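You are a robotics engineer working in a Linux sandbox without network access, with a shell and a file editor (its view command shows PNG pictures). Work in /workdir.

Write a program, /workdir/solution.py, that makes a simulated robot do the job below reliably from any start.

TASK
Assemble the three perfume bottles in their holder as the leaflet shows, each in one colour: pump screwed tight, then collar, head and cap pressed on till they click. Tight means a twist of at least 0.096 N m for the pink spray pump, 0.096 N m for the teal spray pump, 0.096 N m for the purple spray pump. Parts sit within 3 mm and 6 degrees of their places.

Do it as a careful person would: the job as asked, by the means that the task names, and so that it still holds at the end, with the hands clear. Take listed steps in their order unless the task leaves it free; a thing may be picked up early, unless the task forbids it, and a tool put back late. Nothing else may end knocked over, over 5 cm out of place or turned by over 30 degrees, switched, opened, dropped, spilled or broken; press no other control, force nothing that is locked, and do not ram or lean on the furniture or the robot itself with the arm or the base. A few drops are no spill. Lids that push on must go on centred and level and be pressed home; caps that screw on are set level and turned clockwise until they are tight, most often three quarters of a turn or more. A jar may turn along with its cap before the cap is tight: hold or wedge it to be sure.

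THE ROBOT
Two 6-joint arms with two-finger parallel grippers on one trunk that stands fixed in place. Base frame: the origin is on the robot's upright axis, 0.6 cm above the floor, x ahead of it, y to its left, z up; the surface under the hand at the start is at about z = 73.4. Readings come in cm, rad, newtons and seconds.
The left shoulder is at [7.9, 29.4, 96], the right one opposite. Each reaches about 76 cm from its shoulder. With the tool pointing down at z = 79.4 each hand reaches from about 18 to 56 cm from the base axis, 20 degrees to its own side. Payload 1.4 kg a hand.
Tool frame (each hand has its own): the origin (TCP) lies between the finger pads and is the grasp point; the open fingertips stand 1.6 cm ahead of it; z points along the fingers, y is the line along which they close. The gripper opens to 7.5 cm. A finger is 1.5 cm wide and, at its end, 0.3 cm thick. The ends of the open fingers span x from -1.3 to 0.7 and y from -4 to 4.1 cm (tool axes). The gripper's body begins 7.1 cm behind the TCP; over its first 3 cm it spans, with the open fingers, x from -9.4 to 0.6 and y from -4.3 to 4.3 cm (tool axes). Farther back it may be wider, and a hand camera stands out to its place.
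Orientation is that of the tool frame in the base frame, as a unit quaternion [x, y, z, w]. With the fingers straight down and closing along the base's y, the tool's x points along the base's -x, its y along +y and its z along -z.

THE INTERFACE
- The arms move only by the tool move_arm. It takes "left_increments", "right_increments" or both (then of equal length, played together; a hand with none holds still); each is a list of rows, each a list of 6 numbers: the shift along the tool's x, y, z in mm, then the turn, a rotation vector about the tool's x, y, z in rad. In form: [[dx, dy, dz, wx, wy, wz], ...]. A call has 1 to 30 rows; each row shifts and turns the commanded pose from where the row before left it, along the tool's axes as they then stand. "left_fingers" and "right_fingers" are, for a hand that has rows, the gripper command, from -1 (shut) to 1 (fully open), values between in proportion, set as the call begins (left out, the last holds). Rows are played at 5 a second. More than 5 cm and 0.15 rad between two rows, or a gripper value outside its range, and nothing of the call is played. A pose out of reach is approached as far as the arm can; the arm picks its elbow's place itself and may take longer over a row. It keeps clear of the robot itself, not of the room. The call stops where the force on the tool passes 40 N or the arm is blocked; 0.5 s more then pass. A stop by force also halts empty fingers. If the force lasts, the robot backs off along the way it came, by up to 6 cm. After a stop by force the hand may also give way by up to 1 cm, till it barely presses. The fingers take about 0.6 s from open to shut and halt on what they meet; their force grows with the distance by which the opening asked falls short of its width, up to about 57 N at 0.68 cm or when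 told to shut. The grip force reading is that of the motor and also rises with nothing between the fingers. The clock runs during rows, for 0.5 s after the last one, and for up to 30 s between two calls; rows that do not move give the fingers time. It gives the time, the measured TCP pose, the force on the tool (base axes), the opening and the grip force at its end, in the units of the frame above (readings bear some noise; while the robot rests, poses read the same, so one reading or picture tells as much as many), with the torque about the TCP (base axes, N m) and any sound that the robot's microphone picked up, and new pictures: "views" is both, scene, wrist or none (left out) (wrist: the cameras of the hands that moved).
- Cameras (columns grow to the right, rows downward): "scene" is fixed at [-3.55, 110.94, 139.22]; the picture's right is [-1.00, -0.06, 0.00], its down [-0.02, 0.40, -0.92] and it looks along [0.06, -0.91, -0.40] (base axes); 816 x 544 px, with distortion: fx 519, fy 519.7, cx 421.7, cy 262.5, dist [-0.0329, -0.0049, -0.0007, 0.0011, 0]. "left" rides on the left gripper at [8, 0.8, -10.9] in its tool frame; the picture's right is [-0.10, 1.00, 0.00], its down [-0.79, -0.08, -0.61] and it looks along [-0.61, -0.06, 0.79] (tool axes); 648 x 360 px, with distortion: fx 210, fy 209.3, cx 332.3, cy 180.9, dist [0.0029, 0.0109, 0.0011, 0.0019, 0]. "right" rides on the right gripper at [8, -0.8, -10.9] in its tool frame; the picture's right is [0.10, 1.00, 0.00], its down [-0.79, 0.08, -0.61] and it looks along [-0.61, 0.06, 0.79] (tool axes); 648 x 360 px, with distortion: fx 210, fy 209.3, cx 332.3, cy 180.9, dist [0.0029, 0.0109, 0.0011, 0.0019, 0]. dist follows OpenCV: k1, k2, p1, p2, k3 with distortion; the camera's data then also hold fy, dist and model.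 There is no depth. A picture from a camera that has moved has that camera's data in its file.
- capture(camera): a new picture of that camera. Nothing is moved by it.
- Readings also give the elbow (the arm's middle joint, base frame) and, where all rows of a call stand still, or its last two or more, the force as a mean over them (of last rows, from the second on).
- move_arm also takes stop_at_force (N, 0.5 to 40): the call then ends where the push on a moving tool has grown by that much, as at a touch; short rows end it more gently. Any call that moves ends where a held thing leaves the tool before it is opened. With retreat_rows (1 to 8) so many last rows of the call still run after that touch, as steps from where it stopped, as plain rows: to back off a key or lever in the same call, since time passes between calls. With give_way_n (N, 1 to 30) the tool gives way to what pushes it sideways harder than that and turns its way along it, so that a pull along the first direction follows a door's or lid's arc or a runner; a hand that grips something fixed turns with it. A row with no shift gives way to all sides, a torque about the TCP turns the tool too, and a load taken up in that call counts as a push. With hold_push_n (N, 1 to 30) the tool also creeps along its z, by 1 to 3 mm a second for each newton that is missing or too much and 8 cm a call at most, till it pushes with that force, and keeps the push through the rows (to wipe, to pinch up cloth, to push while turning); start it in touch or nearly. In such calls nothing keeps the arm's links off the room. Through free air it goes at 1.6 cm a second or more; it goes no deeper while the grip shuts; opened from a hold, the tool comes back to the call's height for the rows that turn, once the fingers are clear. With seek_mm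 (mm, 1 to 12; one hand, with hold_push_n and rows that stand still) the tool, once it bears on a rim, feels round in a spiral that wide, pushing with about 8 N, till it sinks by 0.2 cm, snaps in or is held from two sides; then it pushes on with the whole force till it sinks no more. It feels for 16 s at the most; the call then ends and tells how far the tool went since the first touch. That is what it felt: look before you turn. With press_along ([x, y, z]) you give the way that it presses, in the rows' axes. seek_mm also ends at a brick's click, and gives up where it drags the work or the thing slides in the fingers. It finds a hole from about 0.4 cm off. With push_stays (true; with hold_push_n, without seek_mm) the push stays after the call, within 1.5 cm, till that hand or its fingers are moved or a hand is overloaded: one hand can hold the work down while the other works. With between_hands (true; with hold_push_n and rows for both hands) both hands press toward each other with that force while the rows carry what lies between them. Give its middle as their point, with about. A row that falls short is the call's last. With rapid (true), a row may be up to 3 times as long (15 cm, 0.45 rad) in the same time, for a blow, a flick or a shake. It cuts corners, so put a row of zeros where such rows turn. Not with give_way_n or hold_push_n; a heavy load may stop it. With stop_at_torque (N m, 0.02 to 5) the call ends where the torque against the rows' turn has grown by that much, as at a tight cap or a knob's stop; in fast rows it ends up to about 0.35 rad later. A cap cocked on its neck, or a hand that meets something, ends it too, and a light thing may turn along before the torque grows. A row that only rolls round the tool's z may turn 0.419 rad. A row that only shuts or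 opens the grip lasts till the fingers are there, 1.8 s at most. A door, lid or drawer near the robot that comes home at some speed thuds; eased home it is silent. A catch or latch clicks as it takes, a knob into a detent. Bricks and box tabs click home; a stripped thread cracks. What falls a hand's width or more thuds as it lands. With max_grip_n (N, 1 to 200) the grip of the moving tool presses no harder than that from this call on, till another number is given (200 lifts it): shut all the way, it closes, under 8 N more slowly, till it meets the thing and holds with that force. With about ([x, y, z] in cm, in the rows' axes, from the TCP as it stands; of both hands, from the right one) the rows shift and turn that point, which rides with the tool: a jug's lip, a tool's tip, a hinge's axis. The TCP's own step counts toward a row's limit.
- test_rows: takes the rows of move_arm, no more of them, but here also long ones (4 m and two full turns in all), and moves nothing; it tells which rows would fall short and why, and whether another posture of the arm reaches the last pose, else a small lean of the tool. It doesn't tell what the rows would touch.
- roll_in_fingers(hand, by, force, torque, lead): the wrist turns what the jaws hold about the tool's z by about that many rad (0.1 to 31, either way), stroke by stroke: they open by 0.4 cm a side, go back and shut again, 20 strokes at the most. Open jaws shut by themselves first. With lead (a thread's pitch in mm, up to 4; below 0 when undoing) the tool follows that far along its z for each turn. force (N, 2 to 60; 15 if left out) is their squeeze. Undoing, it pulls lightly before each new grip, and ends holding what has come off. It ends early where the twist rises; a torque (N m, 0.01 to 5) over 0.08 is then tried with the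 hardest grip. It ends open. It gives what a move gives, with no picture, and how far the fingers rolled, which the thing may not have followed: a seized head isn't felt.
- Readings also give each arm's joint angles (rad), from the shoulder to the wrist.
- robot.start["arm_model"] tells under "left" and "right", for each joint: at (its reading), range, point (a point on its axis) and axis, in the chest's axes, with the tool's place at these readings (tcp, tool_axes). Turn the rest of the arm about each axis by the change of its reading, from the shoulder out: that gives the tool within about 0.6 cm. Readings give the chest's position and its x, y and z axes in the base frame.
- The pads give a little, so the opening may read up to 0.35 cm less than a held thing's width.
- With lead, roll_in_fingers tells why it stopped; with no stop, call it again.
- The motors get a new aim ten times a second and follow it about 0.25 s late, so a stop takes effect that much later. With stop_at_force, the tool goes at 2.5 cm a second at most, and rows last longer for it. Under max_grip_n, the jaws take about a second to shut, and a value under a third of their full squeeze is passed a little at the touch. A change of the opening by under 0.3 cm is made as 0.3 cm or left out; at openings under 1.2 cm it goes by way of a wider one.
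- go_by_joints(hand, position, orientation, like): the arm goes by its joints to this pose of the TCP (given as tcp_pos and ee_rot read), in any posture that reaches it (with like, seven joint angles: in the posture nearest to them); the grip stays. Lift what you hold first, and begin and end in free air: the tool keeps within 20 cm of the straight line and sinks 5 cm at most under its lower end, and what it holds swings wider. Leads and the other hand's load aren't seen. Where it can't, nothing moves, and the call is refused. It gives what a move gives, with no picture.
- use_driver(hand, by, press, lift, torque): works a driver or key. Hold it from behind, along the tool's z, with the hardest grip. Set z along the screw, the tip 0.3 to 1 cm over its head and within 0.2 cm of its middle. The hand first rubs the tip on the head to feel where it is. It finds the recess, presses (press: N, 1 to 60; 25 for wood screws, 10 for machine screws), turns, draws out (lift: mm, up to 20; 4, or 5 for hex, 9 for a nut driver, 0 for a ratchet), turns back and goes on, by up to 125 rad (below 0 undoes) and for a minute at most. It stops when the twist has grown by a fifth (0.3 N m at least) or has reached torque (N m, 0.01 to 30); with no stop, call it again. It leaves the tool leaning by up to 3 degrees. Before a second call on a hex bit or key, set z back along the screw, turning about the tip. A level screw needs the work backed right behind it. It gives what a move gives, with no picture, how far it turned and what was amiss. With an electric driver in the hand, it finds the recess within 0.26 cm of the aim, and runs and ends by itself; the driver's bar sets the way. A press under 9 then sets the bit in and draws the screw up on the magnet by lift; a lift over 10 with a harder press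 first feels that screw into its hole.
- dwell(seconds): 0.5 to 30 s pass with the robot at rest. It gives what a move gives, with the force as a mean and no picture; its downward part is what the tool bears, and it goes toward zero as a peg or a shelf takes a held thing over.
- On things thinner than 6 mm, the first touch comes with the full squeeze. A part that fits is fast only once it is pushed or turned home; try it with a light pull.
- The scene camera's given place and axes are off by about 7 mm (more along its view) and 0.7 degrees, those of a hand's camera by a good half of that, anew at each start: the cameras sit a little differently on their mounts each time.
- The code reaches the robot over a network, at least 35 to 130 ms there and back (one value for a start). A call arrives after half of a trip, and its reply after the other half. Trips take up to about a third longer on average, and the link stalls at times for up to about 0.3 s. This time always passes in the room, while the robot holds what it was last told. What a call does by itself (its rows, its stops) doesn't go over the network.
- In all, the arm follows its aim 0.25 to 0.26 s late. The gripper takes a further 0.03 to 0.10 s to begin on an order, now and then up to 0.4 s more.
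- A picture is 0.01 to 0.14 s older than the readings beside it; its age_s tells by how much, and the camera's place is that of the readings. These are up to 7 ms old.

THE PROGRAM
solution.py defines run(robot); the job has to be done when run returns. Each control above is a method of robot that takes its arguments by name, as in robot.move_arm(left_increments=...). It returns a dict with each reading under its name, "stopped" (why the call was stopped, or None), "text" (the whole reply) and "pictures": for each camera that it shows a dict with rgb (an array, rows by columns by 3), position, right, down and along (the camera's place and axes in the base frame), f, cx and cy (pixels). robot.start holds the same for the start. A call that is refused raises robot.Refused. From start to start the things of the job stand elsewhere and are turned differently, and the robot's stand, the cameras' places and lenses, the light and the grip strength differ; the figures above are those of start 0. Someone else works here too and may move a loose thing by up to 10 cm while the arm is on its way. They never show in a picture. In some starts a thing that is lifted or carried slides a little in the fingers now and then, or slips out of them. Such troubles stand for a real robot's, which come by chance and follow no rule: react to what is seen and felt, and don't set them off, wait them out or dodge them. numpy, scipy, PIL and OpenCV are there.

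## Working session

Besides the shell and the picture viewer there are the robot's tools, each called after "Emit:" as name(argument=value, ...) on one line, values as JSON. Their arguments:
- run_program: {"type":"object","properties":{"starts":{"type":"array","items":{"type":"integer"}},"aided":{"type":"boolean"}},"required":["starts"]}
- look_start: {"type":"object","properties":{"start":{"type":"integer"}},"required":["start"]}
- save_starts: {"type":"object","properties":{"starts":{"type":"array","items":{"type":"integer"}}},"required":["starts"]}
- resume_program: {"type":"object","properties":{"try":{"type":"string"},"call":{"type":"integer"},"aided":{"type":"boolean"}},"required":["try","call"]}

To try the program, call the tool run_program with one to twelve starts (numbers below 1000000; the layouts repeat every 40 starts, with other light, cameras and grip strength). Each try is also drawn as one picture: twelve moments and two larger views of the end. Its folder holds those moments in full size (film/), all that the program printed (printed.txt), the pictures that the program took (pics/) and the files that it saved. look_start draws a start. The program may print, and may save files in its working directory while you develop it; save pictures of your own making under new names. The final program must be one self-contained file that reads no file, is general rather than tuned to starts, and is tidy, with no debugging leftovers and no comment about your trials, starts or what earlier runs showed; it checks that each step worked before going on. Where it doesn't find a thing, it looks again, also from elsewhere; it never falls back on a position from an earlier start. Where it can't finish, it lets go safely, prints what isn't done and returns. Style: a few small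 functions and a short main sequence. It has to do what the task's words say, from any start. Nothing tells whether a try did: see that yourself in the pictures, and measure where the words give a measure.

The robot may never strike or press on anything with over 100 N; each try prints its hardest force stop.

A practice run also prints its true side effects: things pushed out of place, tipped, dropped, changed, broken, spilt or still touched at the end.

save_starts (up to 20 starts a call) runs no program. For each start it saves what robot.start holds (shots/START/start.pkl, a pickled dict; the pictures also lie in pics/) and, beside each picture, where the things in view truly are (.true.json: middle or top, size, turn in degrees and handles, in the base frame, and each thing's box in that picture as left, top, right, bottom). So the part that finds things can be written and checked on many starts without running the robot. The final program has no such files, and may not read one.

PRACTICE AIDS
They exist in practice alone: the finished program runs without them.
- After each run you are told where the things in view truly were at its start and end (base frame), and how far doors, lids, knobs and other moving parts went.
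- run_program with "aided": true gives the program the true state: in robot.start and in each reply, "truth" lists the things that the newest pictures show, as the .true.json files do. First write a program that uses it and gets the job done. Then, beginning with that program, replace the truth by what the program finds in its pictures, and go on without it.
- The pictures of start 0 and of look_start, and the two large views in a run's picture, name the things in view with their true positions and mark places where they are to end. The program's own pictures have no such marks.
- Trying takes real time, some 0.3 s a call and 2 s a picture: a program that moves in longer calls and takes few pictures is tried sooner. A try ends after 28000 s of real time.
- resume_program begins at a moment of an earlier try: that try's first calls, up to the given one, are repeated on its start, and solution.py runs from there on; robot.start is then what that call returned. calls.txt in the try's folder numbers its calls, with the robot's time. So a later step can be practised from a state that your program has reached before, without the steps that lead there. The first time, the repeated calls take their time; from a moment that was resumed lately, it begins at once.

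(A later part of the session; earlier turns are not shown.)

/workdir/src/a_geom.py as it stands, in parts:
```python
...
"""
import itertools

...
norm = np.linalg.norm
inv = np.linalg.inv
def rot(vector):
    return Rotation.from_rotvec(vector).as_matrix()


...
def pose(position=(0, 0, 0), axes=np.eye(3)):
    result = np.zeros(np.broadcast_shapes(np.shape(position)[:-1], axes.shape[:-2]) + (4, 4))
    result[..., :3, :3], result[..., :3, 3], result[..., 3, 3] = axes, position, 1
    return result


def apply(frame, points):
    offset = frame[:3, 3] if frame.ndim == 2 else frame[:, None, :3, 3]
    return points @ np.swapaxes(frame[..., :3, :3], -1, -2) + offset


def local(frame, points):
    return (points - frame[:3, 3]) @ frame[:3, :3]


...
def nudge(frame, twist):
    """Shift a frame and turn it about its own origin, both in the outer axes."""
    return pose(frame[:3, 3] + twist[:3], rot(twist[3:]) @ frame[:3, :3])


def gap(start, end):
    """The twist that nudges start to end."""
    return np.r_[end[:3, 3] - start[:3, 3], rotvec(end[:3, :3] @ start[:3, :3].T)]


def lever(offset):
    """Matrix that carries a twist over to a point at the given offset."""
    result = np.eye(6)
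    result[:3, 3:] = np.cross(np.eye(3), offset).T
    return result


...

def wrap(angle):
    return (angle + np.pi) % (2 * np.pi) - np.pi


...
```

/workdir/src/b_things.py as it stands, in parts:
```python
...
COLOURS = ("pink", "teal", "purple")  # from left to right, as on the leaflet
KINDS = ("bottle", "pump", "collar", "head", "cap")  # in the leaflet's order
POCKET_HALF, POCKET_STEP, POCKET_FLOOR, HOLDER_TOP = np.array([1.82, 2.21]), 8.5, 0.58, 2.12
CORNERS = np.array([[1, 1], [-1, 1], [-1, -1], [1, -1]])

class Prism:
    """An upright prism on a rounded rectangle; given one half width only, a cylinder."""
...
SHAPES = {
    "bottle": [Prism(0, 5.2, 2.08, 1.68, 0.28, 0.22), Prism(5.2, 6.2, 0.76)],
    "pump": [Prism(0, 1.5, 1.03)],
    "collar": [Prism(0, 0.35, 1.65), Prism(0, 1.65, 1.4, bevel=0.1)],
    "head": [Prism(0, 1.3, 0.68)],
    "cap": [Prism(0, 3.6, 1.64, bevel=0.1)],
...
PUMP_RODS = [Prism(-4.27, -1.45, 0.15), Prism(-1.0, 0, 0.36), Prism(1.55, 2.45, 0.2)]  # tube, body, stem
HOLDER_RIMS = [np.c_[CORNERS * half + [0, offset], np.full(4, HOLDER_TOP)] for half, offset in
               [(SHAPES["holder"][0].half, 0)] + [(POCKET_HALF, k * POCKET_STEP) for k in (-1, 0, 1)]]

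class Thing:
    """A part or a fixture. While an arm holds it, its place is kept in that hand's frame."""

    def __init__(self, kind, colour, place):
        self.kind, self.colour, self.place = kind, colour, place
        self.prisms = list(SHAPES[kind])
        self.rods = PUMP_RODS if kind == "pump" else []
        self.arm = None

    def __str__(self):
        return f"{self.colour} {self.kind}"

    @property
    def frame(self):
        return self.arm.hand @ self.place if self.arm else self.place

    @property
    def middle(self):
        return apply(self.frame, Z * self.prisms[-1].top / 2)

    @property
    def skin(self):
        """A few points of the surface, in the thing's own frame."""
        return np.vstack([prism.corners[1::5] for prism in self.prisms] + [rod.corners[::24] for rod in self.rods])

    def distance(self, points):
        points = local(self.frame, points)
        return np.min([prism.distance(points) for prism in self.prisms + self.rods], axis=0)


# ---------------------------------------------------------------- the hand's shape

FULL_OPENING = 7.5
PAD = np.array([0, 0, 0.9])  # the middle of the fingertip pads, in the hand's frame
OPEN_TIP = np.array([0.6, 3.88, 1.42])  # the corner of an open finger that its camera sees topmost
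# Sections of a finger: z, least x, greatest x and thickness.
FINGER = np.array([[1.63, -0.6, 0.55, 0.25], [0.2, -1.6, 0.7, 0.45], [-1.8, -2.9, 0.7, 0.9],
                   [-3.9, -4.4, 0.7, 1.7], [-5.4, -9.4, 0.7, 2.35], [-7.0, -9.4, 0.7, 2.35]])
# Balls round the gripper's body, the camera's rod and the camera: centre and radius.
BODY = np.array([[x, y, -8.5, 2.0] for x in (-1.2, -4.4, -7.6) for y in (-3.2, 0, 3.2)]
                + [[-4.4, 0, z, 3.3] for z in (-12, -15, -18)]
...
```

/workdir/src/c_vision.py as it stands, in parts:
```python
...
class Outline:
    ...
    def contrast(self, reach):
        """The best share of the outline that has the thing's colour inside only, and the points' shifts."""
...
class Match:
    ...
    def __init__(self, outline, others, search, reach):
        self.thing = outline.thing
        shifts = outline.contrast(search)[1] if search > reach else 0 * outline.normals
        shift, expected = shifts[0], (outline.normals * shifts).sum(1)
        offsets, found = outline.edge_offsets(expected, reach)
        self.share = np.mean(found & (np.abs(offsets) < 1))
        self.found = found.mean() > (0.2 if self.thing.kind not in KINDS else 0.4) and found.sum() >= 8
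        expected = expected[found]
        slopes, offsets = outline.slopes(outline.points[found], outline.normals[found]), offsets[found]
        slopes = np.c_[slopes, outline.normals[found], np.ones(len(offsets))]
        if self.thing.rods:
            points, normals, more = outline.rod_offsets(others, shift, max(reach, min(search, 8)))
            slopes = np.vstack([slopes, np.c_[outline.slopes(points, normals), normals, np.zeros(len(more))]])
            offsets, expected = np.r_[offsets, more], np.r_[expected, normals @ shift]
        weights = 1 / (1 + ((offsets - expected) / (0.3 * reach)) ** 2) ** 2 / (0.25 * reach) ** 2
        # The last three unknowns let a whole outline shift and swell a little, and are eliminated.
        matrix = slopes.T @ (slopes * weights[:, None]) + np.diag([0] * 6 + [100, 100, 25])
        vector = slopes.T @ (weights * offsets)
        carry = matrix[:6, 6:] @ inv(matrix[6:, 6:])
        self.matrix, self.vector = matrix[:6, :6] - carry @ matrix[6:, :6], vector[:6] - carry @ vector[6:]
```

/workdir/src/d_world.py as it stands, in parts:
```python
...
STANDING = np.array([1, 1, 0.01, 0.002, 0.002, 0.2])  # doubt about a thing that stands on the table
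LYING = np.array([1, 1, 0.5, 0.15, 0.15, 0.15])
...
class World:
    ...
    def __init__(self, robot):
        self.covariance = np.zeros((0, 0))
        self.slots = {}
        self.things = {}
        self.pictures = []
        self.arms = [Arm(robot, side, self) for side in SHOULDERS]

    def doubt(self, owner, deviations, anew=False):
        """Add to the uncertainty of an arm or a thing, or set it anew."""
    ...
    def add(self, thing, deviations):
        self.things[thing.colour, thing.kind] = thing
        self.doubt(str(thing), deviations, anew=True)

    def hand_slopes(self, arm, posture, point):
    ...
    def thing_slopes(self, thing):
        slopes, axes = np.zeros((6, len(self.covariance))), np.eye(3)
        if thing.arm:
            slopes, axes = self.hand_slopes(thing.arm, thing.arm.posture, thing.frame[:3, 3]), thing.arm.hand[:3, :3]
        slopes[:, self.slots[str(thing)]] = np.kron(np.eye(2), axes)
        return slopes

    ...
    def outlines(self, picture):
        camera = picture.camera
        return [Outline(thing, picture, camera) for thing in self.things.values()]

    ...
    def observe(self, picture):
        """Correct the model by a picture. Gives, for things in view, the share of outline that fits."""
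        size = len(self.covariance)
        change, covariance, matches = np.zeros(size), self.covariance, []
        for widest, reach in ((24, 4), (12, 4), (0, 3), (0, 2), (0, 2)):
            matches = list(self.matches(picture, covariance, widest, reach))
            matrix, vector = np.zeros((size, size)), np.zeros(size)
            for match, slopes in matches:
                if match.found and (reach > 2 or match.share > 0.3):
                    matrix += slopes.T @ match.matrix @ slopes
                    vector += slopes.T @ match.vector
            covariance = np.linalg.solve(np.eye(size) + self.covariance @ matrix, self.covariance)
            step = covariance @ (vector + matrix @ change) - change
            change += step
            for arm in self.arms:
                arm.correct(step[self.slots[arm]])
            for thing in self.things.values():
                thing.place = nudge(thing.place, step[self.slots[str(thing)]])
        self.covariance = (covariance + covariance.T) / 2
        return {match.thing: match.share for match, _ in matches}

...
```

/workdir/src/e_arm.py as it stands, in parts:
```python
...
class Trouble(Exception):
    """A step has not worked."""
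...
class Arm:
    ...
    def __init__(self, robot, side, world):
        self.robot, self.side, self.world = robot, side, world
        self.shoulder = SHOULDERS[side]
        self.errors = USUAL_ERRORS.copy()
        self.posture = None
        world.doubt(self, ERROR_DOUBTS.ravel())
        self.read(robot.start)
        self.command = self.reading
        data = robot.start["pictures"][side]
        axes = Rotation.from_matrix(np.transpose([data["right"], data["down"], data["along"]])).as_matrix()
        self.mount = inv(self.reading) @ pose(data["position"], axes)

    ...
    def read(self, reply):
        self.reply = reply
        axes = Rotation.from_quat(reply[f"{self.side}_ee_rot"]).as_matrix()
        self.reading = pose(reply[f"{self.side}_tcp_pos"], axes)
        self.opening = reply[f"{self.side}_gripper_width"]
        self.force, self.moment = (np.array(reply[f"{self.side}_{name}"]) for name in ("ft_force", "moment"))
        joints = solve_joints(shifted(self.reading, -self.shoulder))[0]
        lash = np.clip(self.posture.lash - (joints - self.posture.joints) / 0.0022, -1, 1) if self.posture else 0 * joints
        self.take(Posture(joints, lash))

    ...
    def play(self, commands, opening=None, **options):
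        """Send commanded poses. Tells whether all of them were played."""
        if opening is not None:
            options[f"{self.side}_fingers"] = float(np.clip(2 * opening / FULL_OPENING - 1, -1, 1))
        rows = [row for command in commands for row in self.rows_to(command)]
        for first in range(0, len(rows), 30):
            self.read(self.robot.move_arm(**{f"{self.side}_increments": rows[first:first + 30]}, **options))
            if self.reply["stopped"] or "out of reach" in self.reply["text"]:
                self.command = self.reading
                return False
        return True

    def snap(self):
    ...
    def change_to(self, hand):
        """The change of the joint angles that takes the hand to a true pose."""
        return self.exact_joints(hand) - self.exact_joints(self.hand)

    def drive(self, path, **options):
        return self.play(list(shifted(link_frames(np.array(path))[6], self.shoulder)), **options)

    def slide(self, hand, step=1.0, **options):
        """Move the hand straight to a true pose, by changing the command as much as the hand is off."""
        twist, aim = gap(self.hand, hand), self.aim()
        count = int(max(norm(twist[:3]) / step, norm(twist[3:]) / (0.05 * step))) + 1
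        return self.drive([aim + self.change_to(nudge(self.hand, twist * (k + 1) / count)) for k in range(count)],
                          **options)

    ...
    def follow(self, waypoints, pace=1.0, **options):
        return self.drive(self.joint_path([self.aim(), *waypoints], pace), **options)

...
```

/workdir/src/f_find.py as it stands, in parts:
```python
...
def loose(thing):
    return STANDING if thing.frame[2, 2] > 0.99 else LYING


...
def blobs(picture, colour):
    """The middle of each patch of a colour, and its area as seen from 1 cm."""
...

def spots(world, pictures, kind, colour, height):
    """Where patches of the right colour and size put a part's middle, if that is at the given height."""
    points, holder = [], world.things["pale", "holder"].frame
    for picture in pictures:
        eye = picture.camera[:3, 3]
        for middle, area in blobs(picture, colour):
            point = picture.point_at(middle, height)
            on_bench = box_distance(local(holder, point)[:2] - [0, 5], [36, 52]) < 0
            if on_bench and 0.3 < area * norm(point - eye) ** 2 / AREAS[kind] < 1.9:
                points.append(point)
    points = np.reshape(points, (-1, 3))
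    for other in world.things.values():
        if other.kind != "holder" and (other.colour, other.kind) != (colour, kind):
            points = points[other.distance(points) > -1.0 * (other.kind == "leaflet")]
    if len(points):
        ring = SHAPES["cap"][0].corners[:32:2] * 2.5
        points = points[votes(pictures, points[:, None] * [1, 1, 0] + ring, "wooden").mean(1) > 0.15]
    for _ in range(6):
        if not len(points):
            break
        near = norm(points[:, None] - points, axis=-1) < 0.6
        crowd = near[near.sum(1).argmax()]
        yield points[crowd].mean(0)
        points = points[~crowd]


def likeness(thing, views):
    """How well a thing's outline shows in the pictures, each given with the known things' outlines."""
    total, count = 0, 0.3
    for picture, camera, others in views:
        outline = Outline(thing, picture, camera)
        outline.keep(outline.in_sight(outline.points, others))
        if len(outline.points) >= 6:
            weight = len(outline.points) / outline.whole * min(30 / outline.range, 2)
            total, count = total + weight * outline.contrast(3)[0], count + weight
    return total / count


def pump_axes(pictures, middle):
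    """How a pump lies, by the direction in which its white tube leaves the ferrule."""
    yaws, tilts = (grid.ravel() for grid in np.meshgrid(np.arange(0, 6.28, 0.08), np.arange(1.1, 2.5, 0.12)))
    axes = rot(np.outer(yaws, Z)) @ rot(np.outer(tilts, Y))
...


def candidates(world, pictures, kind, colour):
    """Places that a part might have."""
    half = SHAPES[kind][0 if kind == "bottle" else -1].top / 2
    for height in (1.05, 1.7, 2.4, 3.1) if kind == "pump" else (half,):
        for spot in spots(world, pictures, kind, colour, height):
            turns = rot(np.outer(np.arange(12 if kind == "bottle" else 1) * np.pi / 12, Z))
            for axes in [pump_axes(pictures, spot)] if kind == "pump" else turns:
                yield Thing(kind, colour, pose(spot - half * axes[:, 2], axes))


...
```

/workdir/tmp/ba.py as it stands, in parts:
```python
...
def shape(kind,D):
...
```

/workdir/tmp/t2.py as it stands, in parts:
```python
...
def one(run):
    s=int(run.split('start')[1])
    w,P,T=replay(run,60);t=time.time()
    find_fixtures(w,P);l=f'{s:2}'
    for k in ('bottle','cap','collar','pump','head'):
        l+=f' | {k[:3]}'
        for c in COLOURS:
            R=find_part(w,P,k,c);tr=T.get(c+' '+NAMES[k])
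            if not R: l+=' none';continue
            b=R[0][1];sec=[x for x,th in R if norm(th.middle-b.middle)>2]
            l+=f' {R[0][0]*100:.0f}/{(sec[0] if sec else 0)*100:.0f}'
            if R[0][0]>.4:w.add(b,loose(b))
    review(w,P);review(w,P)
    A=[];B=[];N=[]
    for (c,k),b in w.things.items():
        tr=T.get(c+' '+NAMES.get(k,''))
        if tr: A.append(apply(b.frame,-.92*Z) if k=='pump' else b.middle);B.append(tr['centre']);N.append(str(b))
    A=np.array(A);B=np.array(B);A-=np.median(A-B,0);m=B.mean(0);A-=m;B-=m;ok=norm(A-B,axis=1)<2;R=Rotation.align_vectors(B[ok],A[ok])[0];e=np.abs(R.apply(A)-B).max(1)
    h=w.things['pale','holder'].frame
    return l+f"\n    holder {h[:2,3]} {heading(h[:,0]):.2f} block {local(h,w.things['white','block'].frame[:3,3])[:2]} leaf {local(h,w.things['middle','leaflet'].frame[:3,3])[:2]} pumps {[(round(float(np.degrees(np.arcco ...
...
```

View /workdir/tmp/a.png

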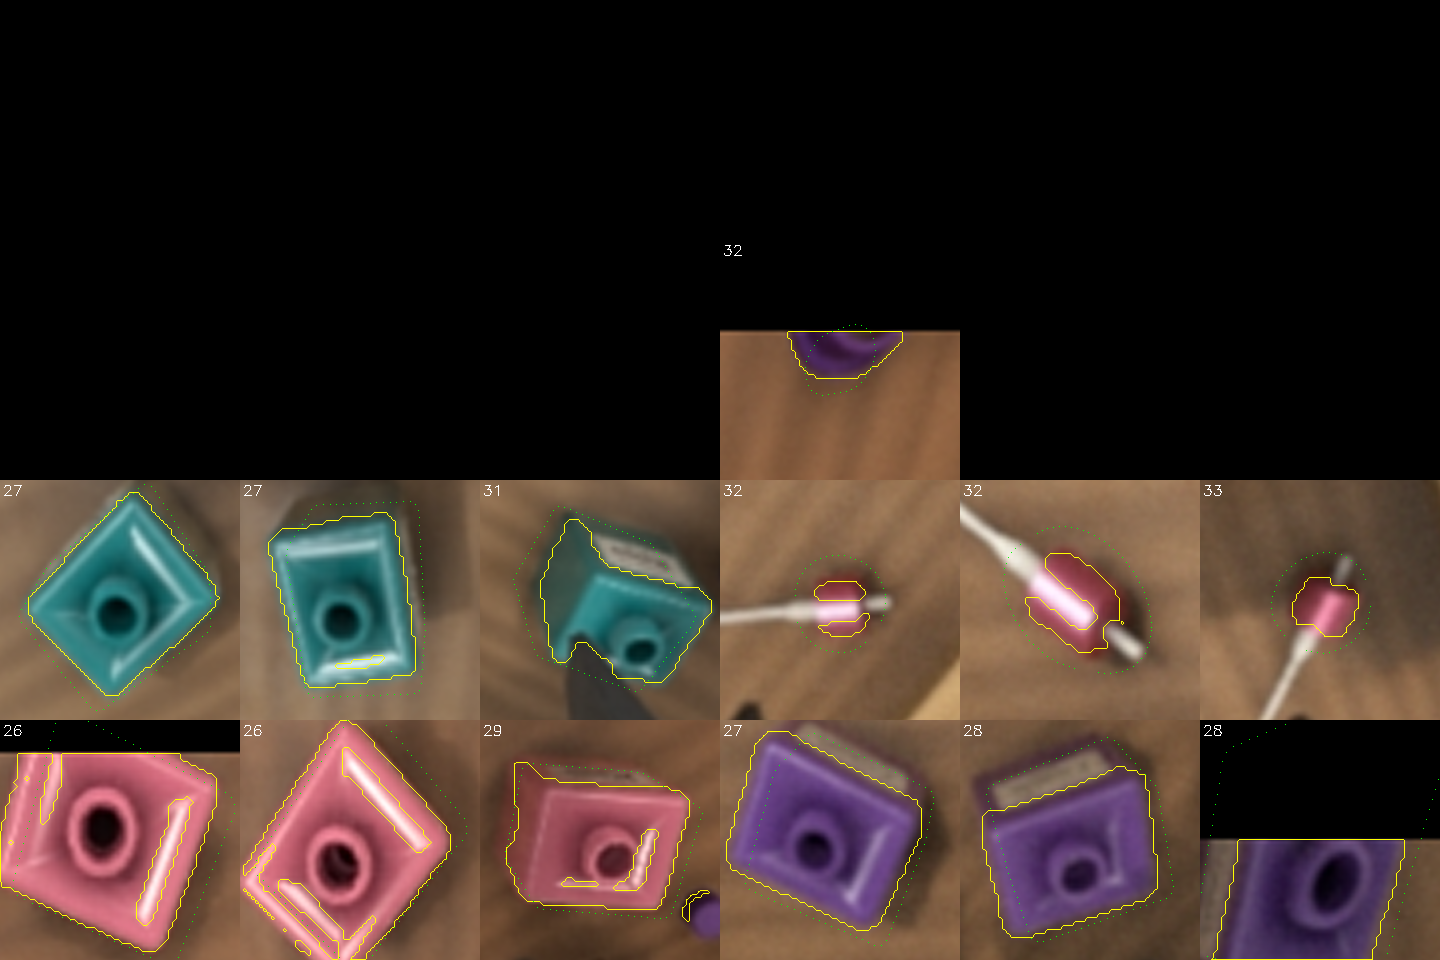

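```bash
cd /workdir && cp -r src tmp/src_v1 && python3 - <<'EOF'
import re
def sub(f,a,b):
    s=open('src/'+f).read();assert s.count(a)==1,(f,a,s.count(a));open('src/'+f,'w').write(s.replace(a,b))
# things
sub('b_things.py','''CORNERS = np''','''# Heights above the bottle's foot at which a part rests loosely, and at which it is home.
SEATS = {"pump": (5.78, 5.24), "collar": (5.33, 5.2), "head": (7.5, 7.0), "cap": (5.63, 5.55)}
CORNERS = np''')
s=open('src/b_things.py').read()
i,j=s.index('class Thing:'),s.index('# ---------------------------------------------------------------- the hand')
s=s[:i]+'''class Thing:
    """A part or a fixture. While an arm holds it, its place is kept in that hand's frame."""

    def __init__(self, kind, colour, place=np.eye(4)):
        self.kind, self.colour, self.place = kind, colour, place
        self.prisms = SHAPES[kind]
        self.rods = PUMP_RODS if kind == "pump" else []
        self.arm = None
        self.misses = 0  # pictures in a row that didn't show it where it should be

    def __str__(self):
        return f"{self.colour} {self.kind}"

    def at(self, place):
        twin = copy.copy(self)
        twin.place, twin.arm, twin.misses = place, None, 0
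        return twin

    @property
    def frame(self):
        return self.arm.hand @ self.place if self.arm else self.place

    @property
    def middle(self):
        return apply(self.frame, Z * self.prisms[-1].top / 2)

    @property
    def skin(self):
        """A few points of the surface, in the thing's own frame."""
        return np.vstack([prism.corners[1::5] for prism in self.prisms] + [rod.corners[::24] for rod in self.rods])

    def distance(self, points):
        points = local(self.frame, points)
        distance = np.min([prism.distance(points) for prism in self.prisms + self.rods], axis=0)
        for offset in (-POCKET_STEP, 0, POCKET_STEP) if self.kind == "holder" else ():
            distance = np.maximum(distance, -POCKET.distance(points - offset * Y))
        return distance

    def rests(self):
        """The poses in which the part can rest on the table, the usual one first."""
        turns = {"bottle": [0 * X, X, Y], "pump": [Y], "collar": [0 * Y, 1.12 * Y, 2 * Y]}.get(self.kind, [0 * Y, Y, 2 * Y])
        corners = np.vstack([prism.corners for prism in self.prisms])
        return [pose(-(corners @ axes[2]).min() * Z, axes) for axes in rot(np.array(turns) * np.pi / 2)]

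    def join(self, part):
        """Make a part that is home a piece of this bottle's shape."""
        lift = SEATS[part.kind][1]
        self.prisms = self.prisms[:{"head": 3, "cap": 2}.get(part.kind, 1)]
        self.prisms += [Prism(prism.bottom + lift, prism.top + lift, prism.radius) for prism in part.prisms]
        self.rods = [Prism(rod.bottom + SEATS["pump"][1], rod.top + SEATS["pump"][1], rod.radius) for rod in PUMP_RODS[2:]]


'''+s[j:]
s=s.replace('HOLDER_RIMS =','POCKET = Prism(POCKET_FLOOR, 20, *POCKET_HALF, 0.05)\nHOLDER_RIMS =')
open('src/b_things.py','w').write(s)
sub('a_geom.py','import itertools','import copy\nimport itertools')
sub('a_geom.py','''def wrap(angle):
    return (angle + np.pi) % (2 * np.pi) - np.pi
''','''def spins(count):
    """Poses that are evenly turned about z."""
    return pose(axes=rot(np.outer(np.arange(count) * 2 * np.pi / count, Z)))
''')
# vision
sub('c_vision.py','''        self.thing = outline.thing
        shifts''','''        self.thing = outline.thing
        self.plain = len(outline.points) > 0.6 * outline.whole and outline.range < 40
        shifts''')
# world
sub('d_world.py','''        self.things = {}
''','''        self.things = {}
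        self.lost = {(colour, kind): Thing(kind, colour) for kind in KINDS for colour in COLOURS}
''')
sub('d_world.py','''        self.doubt(str(thing), deviations, anew=True)
''','''        self.lost.pop((thing.colour, thing.kind), None)
        self.doubt(str(thing), deviations, anew=True)

    def lose(self, thing):
        self.lost[thing.colour, thing.kind] = self.things.pop((thing.colour, thing.kind)).at(thing.frame)

    def correct(self, step):
        for arm in self.arms:
            arm.correct(step[self.slots[arm]])
        for thing in self.things.values():
            thing.place = nudge(thing.place, step[self.slots[str(thing)]])

    def constrain(self, thing, frame, deviations, support=None):
        """Correct the model by knowing how a thing rests on the table or on another thing."""
        slopes = self.thing_slopes(thing)
        if support:
            slopes -= lever(frame[:3, 3] - support.frame[:3, 3]) @ self.thing_slopes(support)
        spread = self.covariance @ slopes.T
        gain = spread @ inv(slopes @ spread + np.diag(np.square(deviations)))
        self.correct(gain @ gap(thing.frame, frame))
        self.covariance = self.covariance - gain @ spread.T
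''')
sub('d_world.py','''            for arm in self.arms:
                arm.correct(step[self.slots[arm]])
            for thing in self.things.values():
                thing.place = nudge(thing.place, step[self.slots[str(thing)]])
        self.covariance = (covariance + covariance.T) / 2
''','''            self.correct(step)
        self.covariance = (covariance + covariance.T) / 2
        for match, _ in matches:
            match.thing.misses = 0 if match.share > 0.25 else match.thing.misses + match.plain
''')
# arm
sub('e_arm.py','''        self.posture = None
''','''        self.posture = None
        self.clicks = 0
        self.least_opening = 0  # below which the jaws have lost what they held
''')
sub('e_arm.py','''        self.force, self.moment = (np.array(reply[f"{self.side}_{name}"]) for name in ("ft_force", "moment"))
''','''        self.force, self.moment = (np.array(reply[f"{self.side}_{name}"]) for name in ("ft_force", "moment"))
        self.clicks += any(sound in str(reply.get("heard")) for sound in ("snap", "click"))
''')
sub('e_arm.py','''        """Send commanded poses. Tells whether all of them were played."""
        if opening is not None:
''','''        """Send commanded poses."""
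        if opening is not None:
''')
sub('e_arm.py','''            if self.reply["stopped"] or "out of reach" in self.reply["text"]:
                self.command = self.reading
                return False
        return True
''','''            stopped = self.reply["stopped"]
            if stopped or "out of reach" in self.reply["text"]:
                self.command = self.reading
            if stopped:
                raise Trouble(f"the {self.side} arm was stopped: {stopped}")
            if self.held and self.opening < self.least_opening:
                raise Trouble(f"the {self.held} has slipped out")
''')
sub('e_arm.py','''        return self.play(list(shifted''','''        self.play(list(shifted''')
sub('e_arm.py','''        return self.drive([aim + self.change_to(nudge(self.hand, twist * (k + 1) / count)) for k in range(count)],
                          **options)''','''        self.drive([aim + self.change_to(nudge(self.hand, twist * (k + 1) / count)) for k in range(count)], **options)''')
sub('e_arm.py','''        return self.drive(self.joint_path''','''        self.drive(self.joint_path''')
# find
s=open('src/f_find.py').read()
s=s.replace('''    return STANDING if thing.frame[2, 2] > 0.99 else LYING''','''    """The doubt about a thing that has only been seen roughly."""
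    return LYING if thing.kind == "pump" else STANDING''')
s=s.replace('''        if other.kind != "holder" and (other.colour, other.kind) != (colour, kind):
            points = points[other.distance(points) > -1.0 * (other.kind == "leaflet")]''','''        points = points[other.distance(points) > {"leaflet": -1, "holder": -1}.get(other.kind, 0.4)]''')
s=s.replace('total, count = 0, 0.3','total, count = 0, 0.5')
s=s.replace('def likeness(thing, views):','def likeness(thing, views, reach):').replace('outline.contrast(3)[0]','outline.contrast(reach)[0]')
s=s[:s.index('def candidates')]+'''def candidates(world, pictures, thing):
    """Places that a part might have."""
    half = thing.prisms[0 if thing.kind == "bottle" else -1].top / 2
    if thing.kind == "pump":
        for height in (1.05, 1.7, 2.4, 3.1):
            for spot in spots(world, pictures, thing, height):
                yield pose(spot, pump_axes(pictures, spot)) @ pose(-half * Z)
        return
    for rest in thing.rests():
        turns = spins(24)[:12] if rest[2, 2] > 0.9 else spins(18)
        for spot in spots(world, pictures, thing, apply(rest, half * Z)[2]):
            for turn in turns if thing.kind == "bottle" or abs(rest[2, 2]) < 0.9 else turns[:1]:
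                yield pose(spot, (turn @ rest)[:3, :3]) @ pose(-half * Z)


def climb(thing, views):
    """Shift and turn a part on the table till it fits best. Gives its likeness and the part there."""
    best = likeness(thing, views, 2), thing
    for size in (0.5, 0.5, 0.25, 0.15):
        for twist in np.vstack([np.diag([size, size, 0, 0, 0, 0.3 * size])[[0, 1, 5]] * side for side in (1, -1)]):
            trial = thing.at(nudge(best[1].place, lever(best[1].place[:3, 3] - best[1].middle) @ twist))
            best = max(best, (likeness(trial, views, 2), trial), key=lambda pair: pair[0])
    return best


def find_part(world, pictures, thing):
    views = [(picture, picture.camera, world.outlines(picture)) for picture in pictures]
    trials = sorted(map(thing.at, candidates(world, pictures, thing)), key=lambda trial: -likeness(trial, views, 4))
    leaders = {tuple(trial.place[2, :3].round()): trial for trial in reversed(trials)}
    return sorted((climb(trial, views) for trial in leaders.values()), key=lambda pair: -pair[0])
'''
s=s.replace('def spots(world, pictures, kind, colour, height):','def spots(world, pictures, thing, height):').replace('in blobs(picture, colour):','in blobs(picture, thing.colour):').replace('AREAS[kind]','AREAS[thing.kind]')
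open('src/f_find.py','w').write(s)
t=open('tmp/t2.py').read()
t=t.replace("R=find_part(w,P,k,c)","R=find_part(w,P,Thing(k,c))").replace("sec=[x for x,th in R if norm(th.middle-b.middle)>2]","sec=[x for x,th in R[1:]]").replace("""*100:.0f}'
            if R""","""*100:.0f}'+('' if k=='pump' or b.frame[2,2]>.9 else 'L' if b.frame[2,2]>-.9 else 'U')
            if R""")
open('tmp/t2.py','w').write(t)
EOF
export OMP_NUM_THREADS=1; ./build.sh && python3 tmp/t2.py '020_start[04789]' 020_start11
```

```text
 0 | bot 76/55 51/36 65/30 | cap 88/88 86/85 69/68U | col 76/59 84/66 66/61 | pum 62/13 68/65 73/0 | hea 88/88 82/82U 83/82U
    holder [42.55  4.66] 0.13 block [ -4.04 -18.87] leaf [24.54 -2.33] pumps [(91, 1.08), (132, 1.18), (89, 1.04)] bad [] 46s
 4 | bot 63/30 55/37 59/36 | cap 83/82U 73/71 70/68U | col 34/22L 57/48 73/61 | pum 60/34 69/0 74/0 | hea 77/77U 77/76U 80/79U
    holder [55.59  3.5 ] 0.82 block [ -4.06 -18.83] leaf [24.96 -8.2 ] pumps [(95, 1.02), (91, 1.04), (92, 1.05)] bad [] 40s
 7 | bot 56/54L 51/29 61/35 | cap 87/86 84/84U 77/76U | col 82/69 62/51 81/71 | pum 52/34 75/0 71/28 | hea 77/77U 84/83U 81/80U
    holder [48.91  7.39] 0.17 block [ -4.14 -19.16] leaf [27.95 -0.77] pumps [(89, 1.25), (91, 1.1), (91, 1.09)] bad [('pink bottle', 0.89)] 40s
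 8 | bot 70/41 58/31 66/39 | cap 86/86U 80/79 68/68U | col 77/63 89/76 79/74 | pum 67/36 68/31 77/43 | hea 84/83U 86/86U 75/75U
    holder [45.07 13.34] 0.21 block [ -4.08 -18.98] leaf [26.07 -7.  ] pumps [(90, 1.1), (90, 1.06), (91, 1.05)] bad [] 40s
 9 | bot 66/34 60/40 65/41 | cap 87/87U 85/82 69/69U | col 84/73 87/76 64/63U | pum 55/32 62/5 65/18 | hea 86/86 80/78U 81/81U
    holder [42.78  0.02] 0.19 block [ -3.96 -18.91] leaf [22.56  2.07] pumps [(91, 1.08), (91, 1.06), (88, 1.23)] bad [('purple collar', 0.25)] 43s
11 | bot 69/41 56/37 75/43 | cap 88/88U 79/77 61/61 | col 81/76 79/65 73/70 | pum 67/37 69/14 72/58 | hea 89/88U 78/77 73/72U
    holder [38.25 13.84] 0.20 block [ -4.02 -18.93] leaf [22.6   5.13] pumps [(90, 1.06), (91, 1.05), (91, 1.07)] bad [('purple cap', 0.58)] 39s
```

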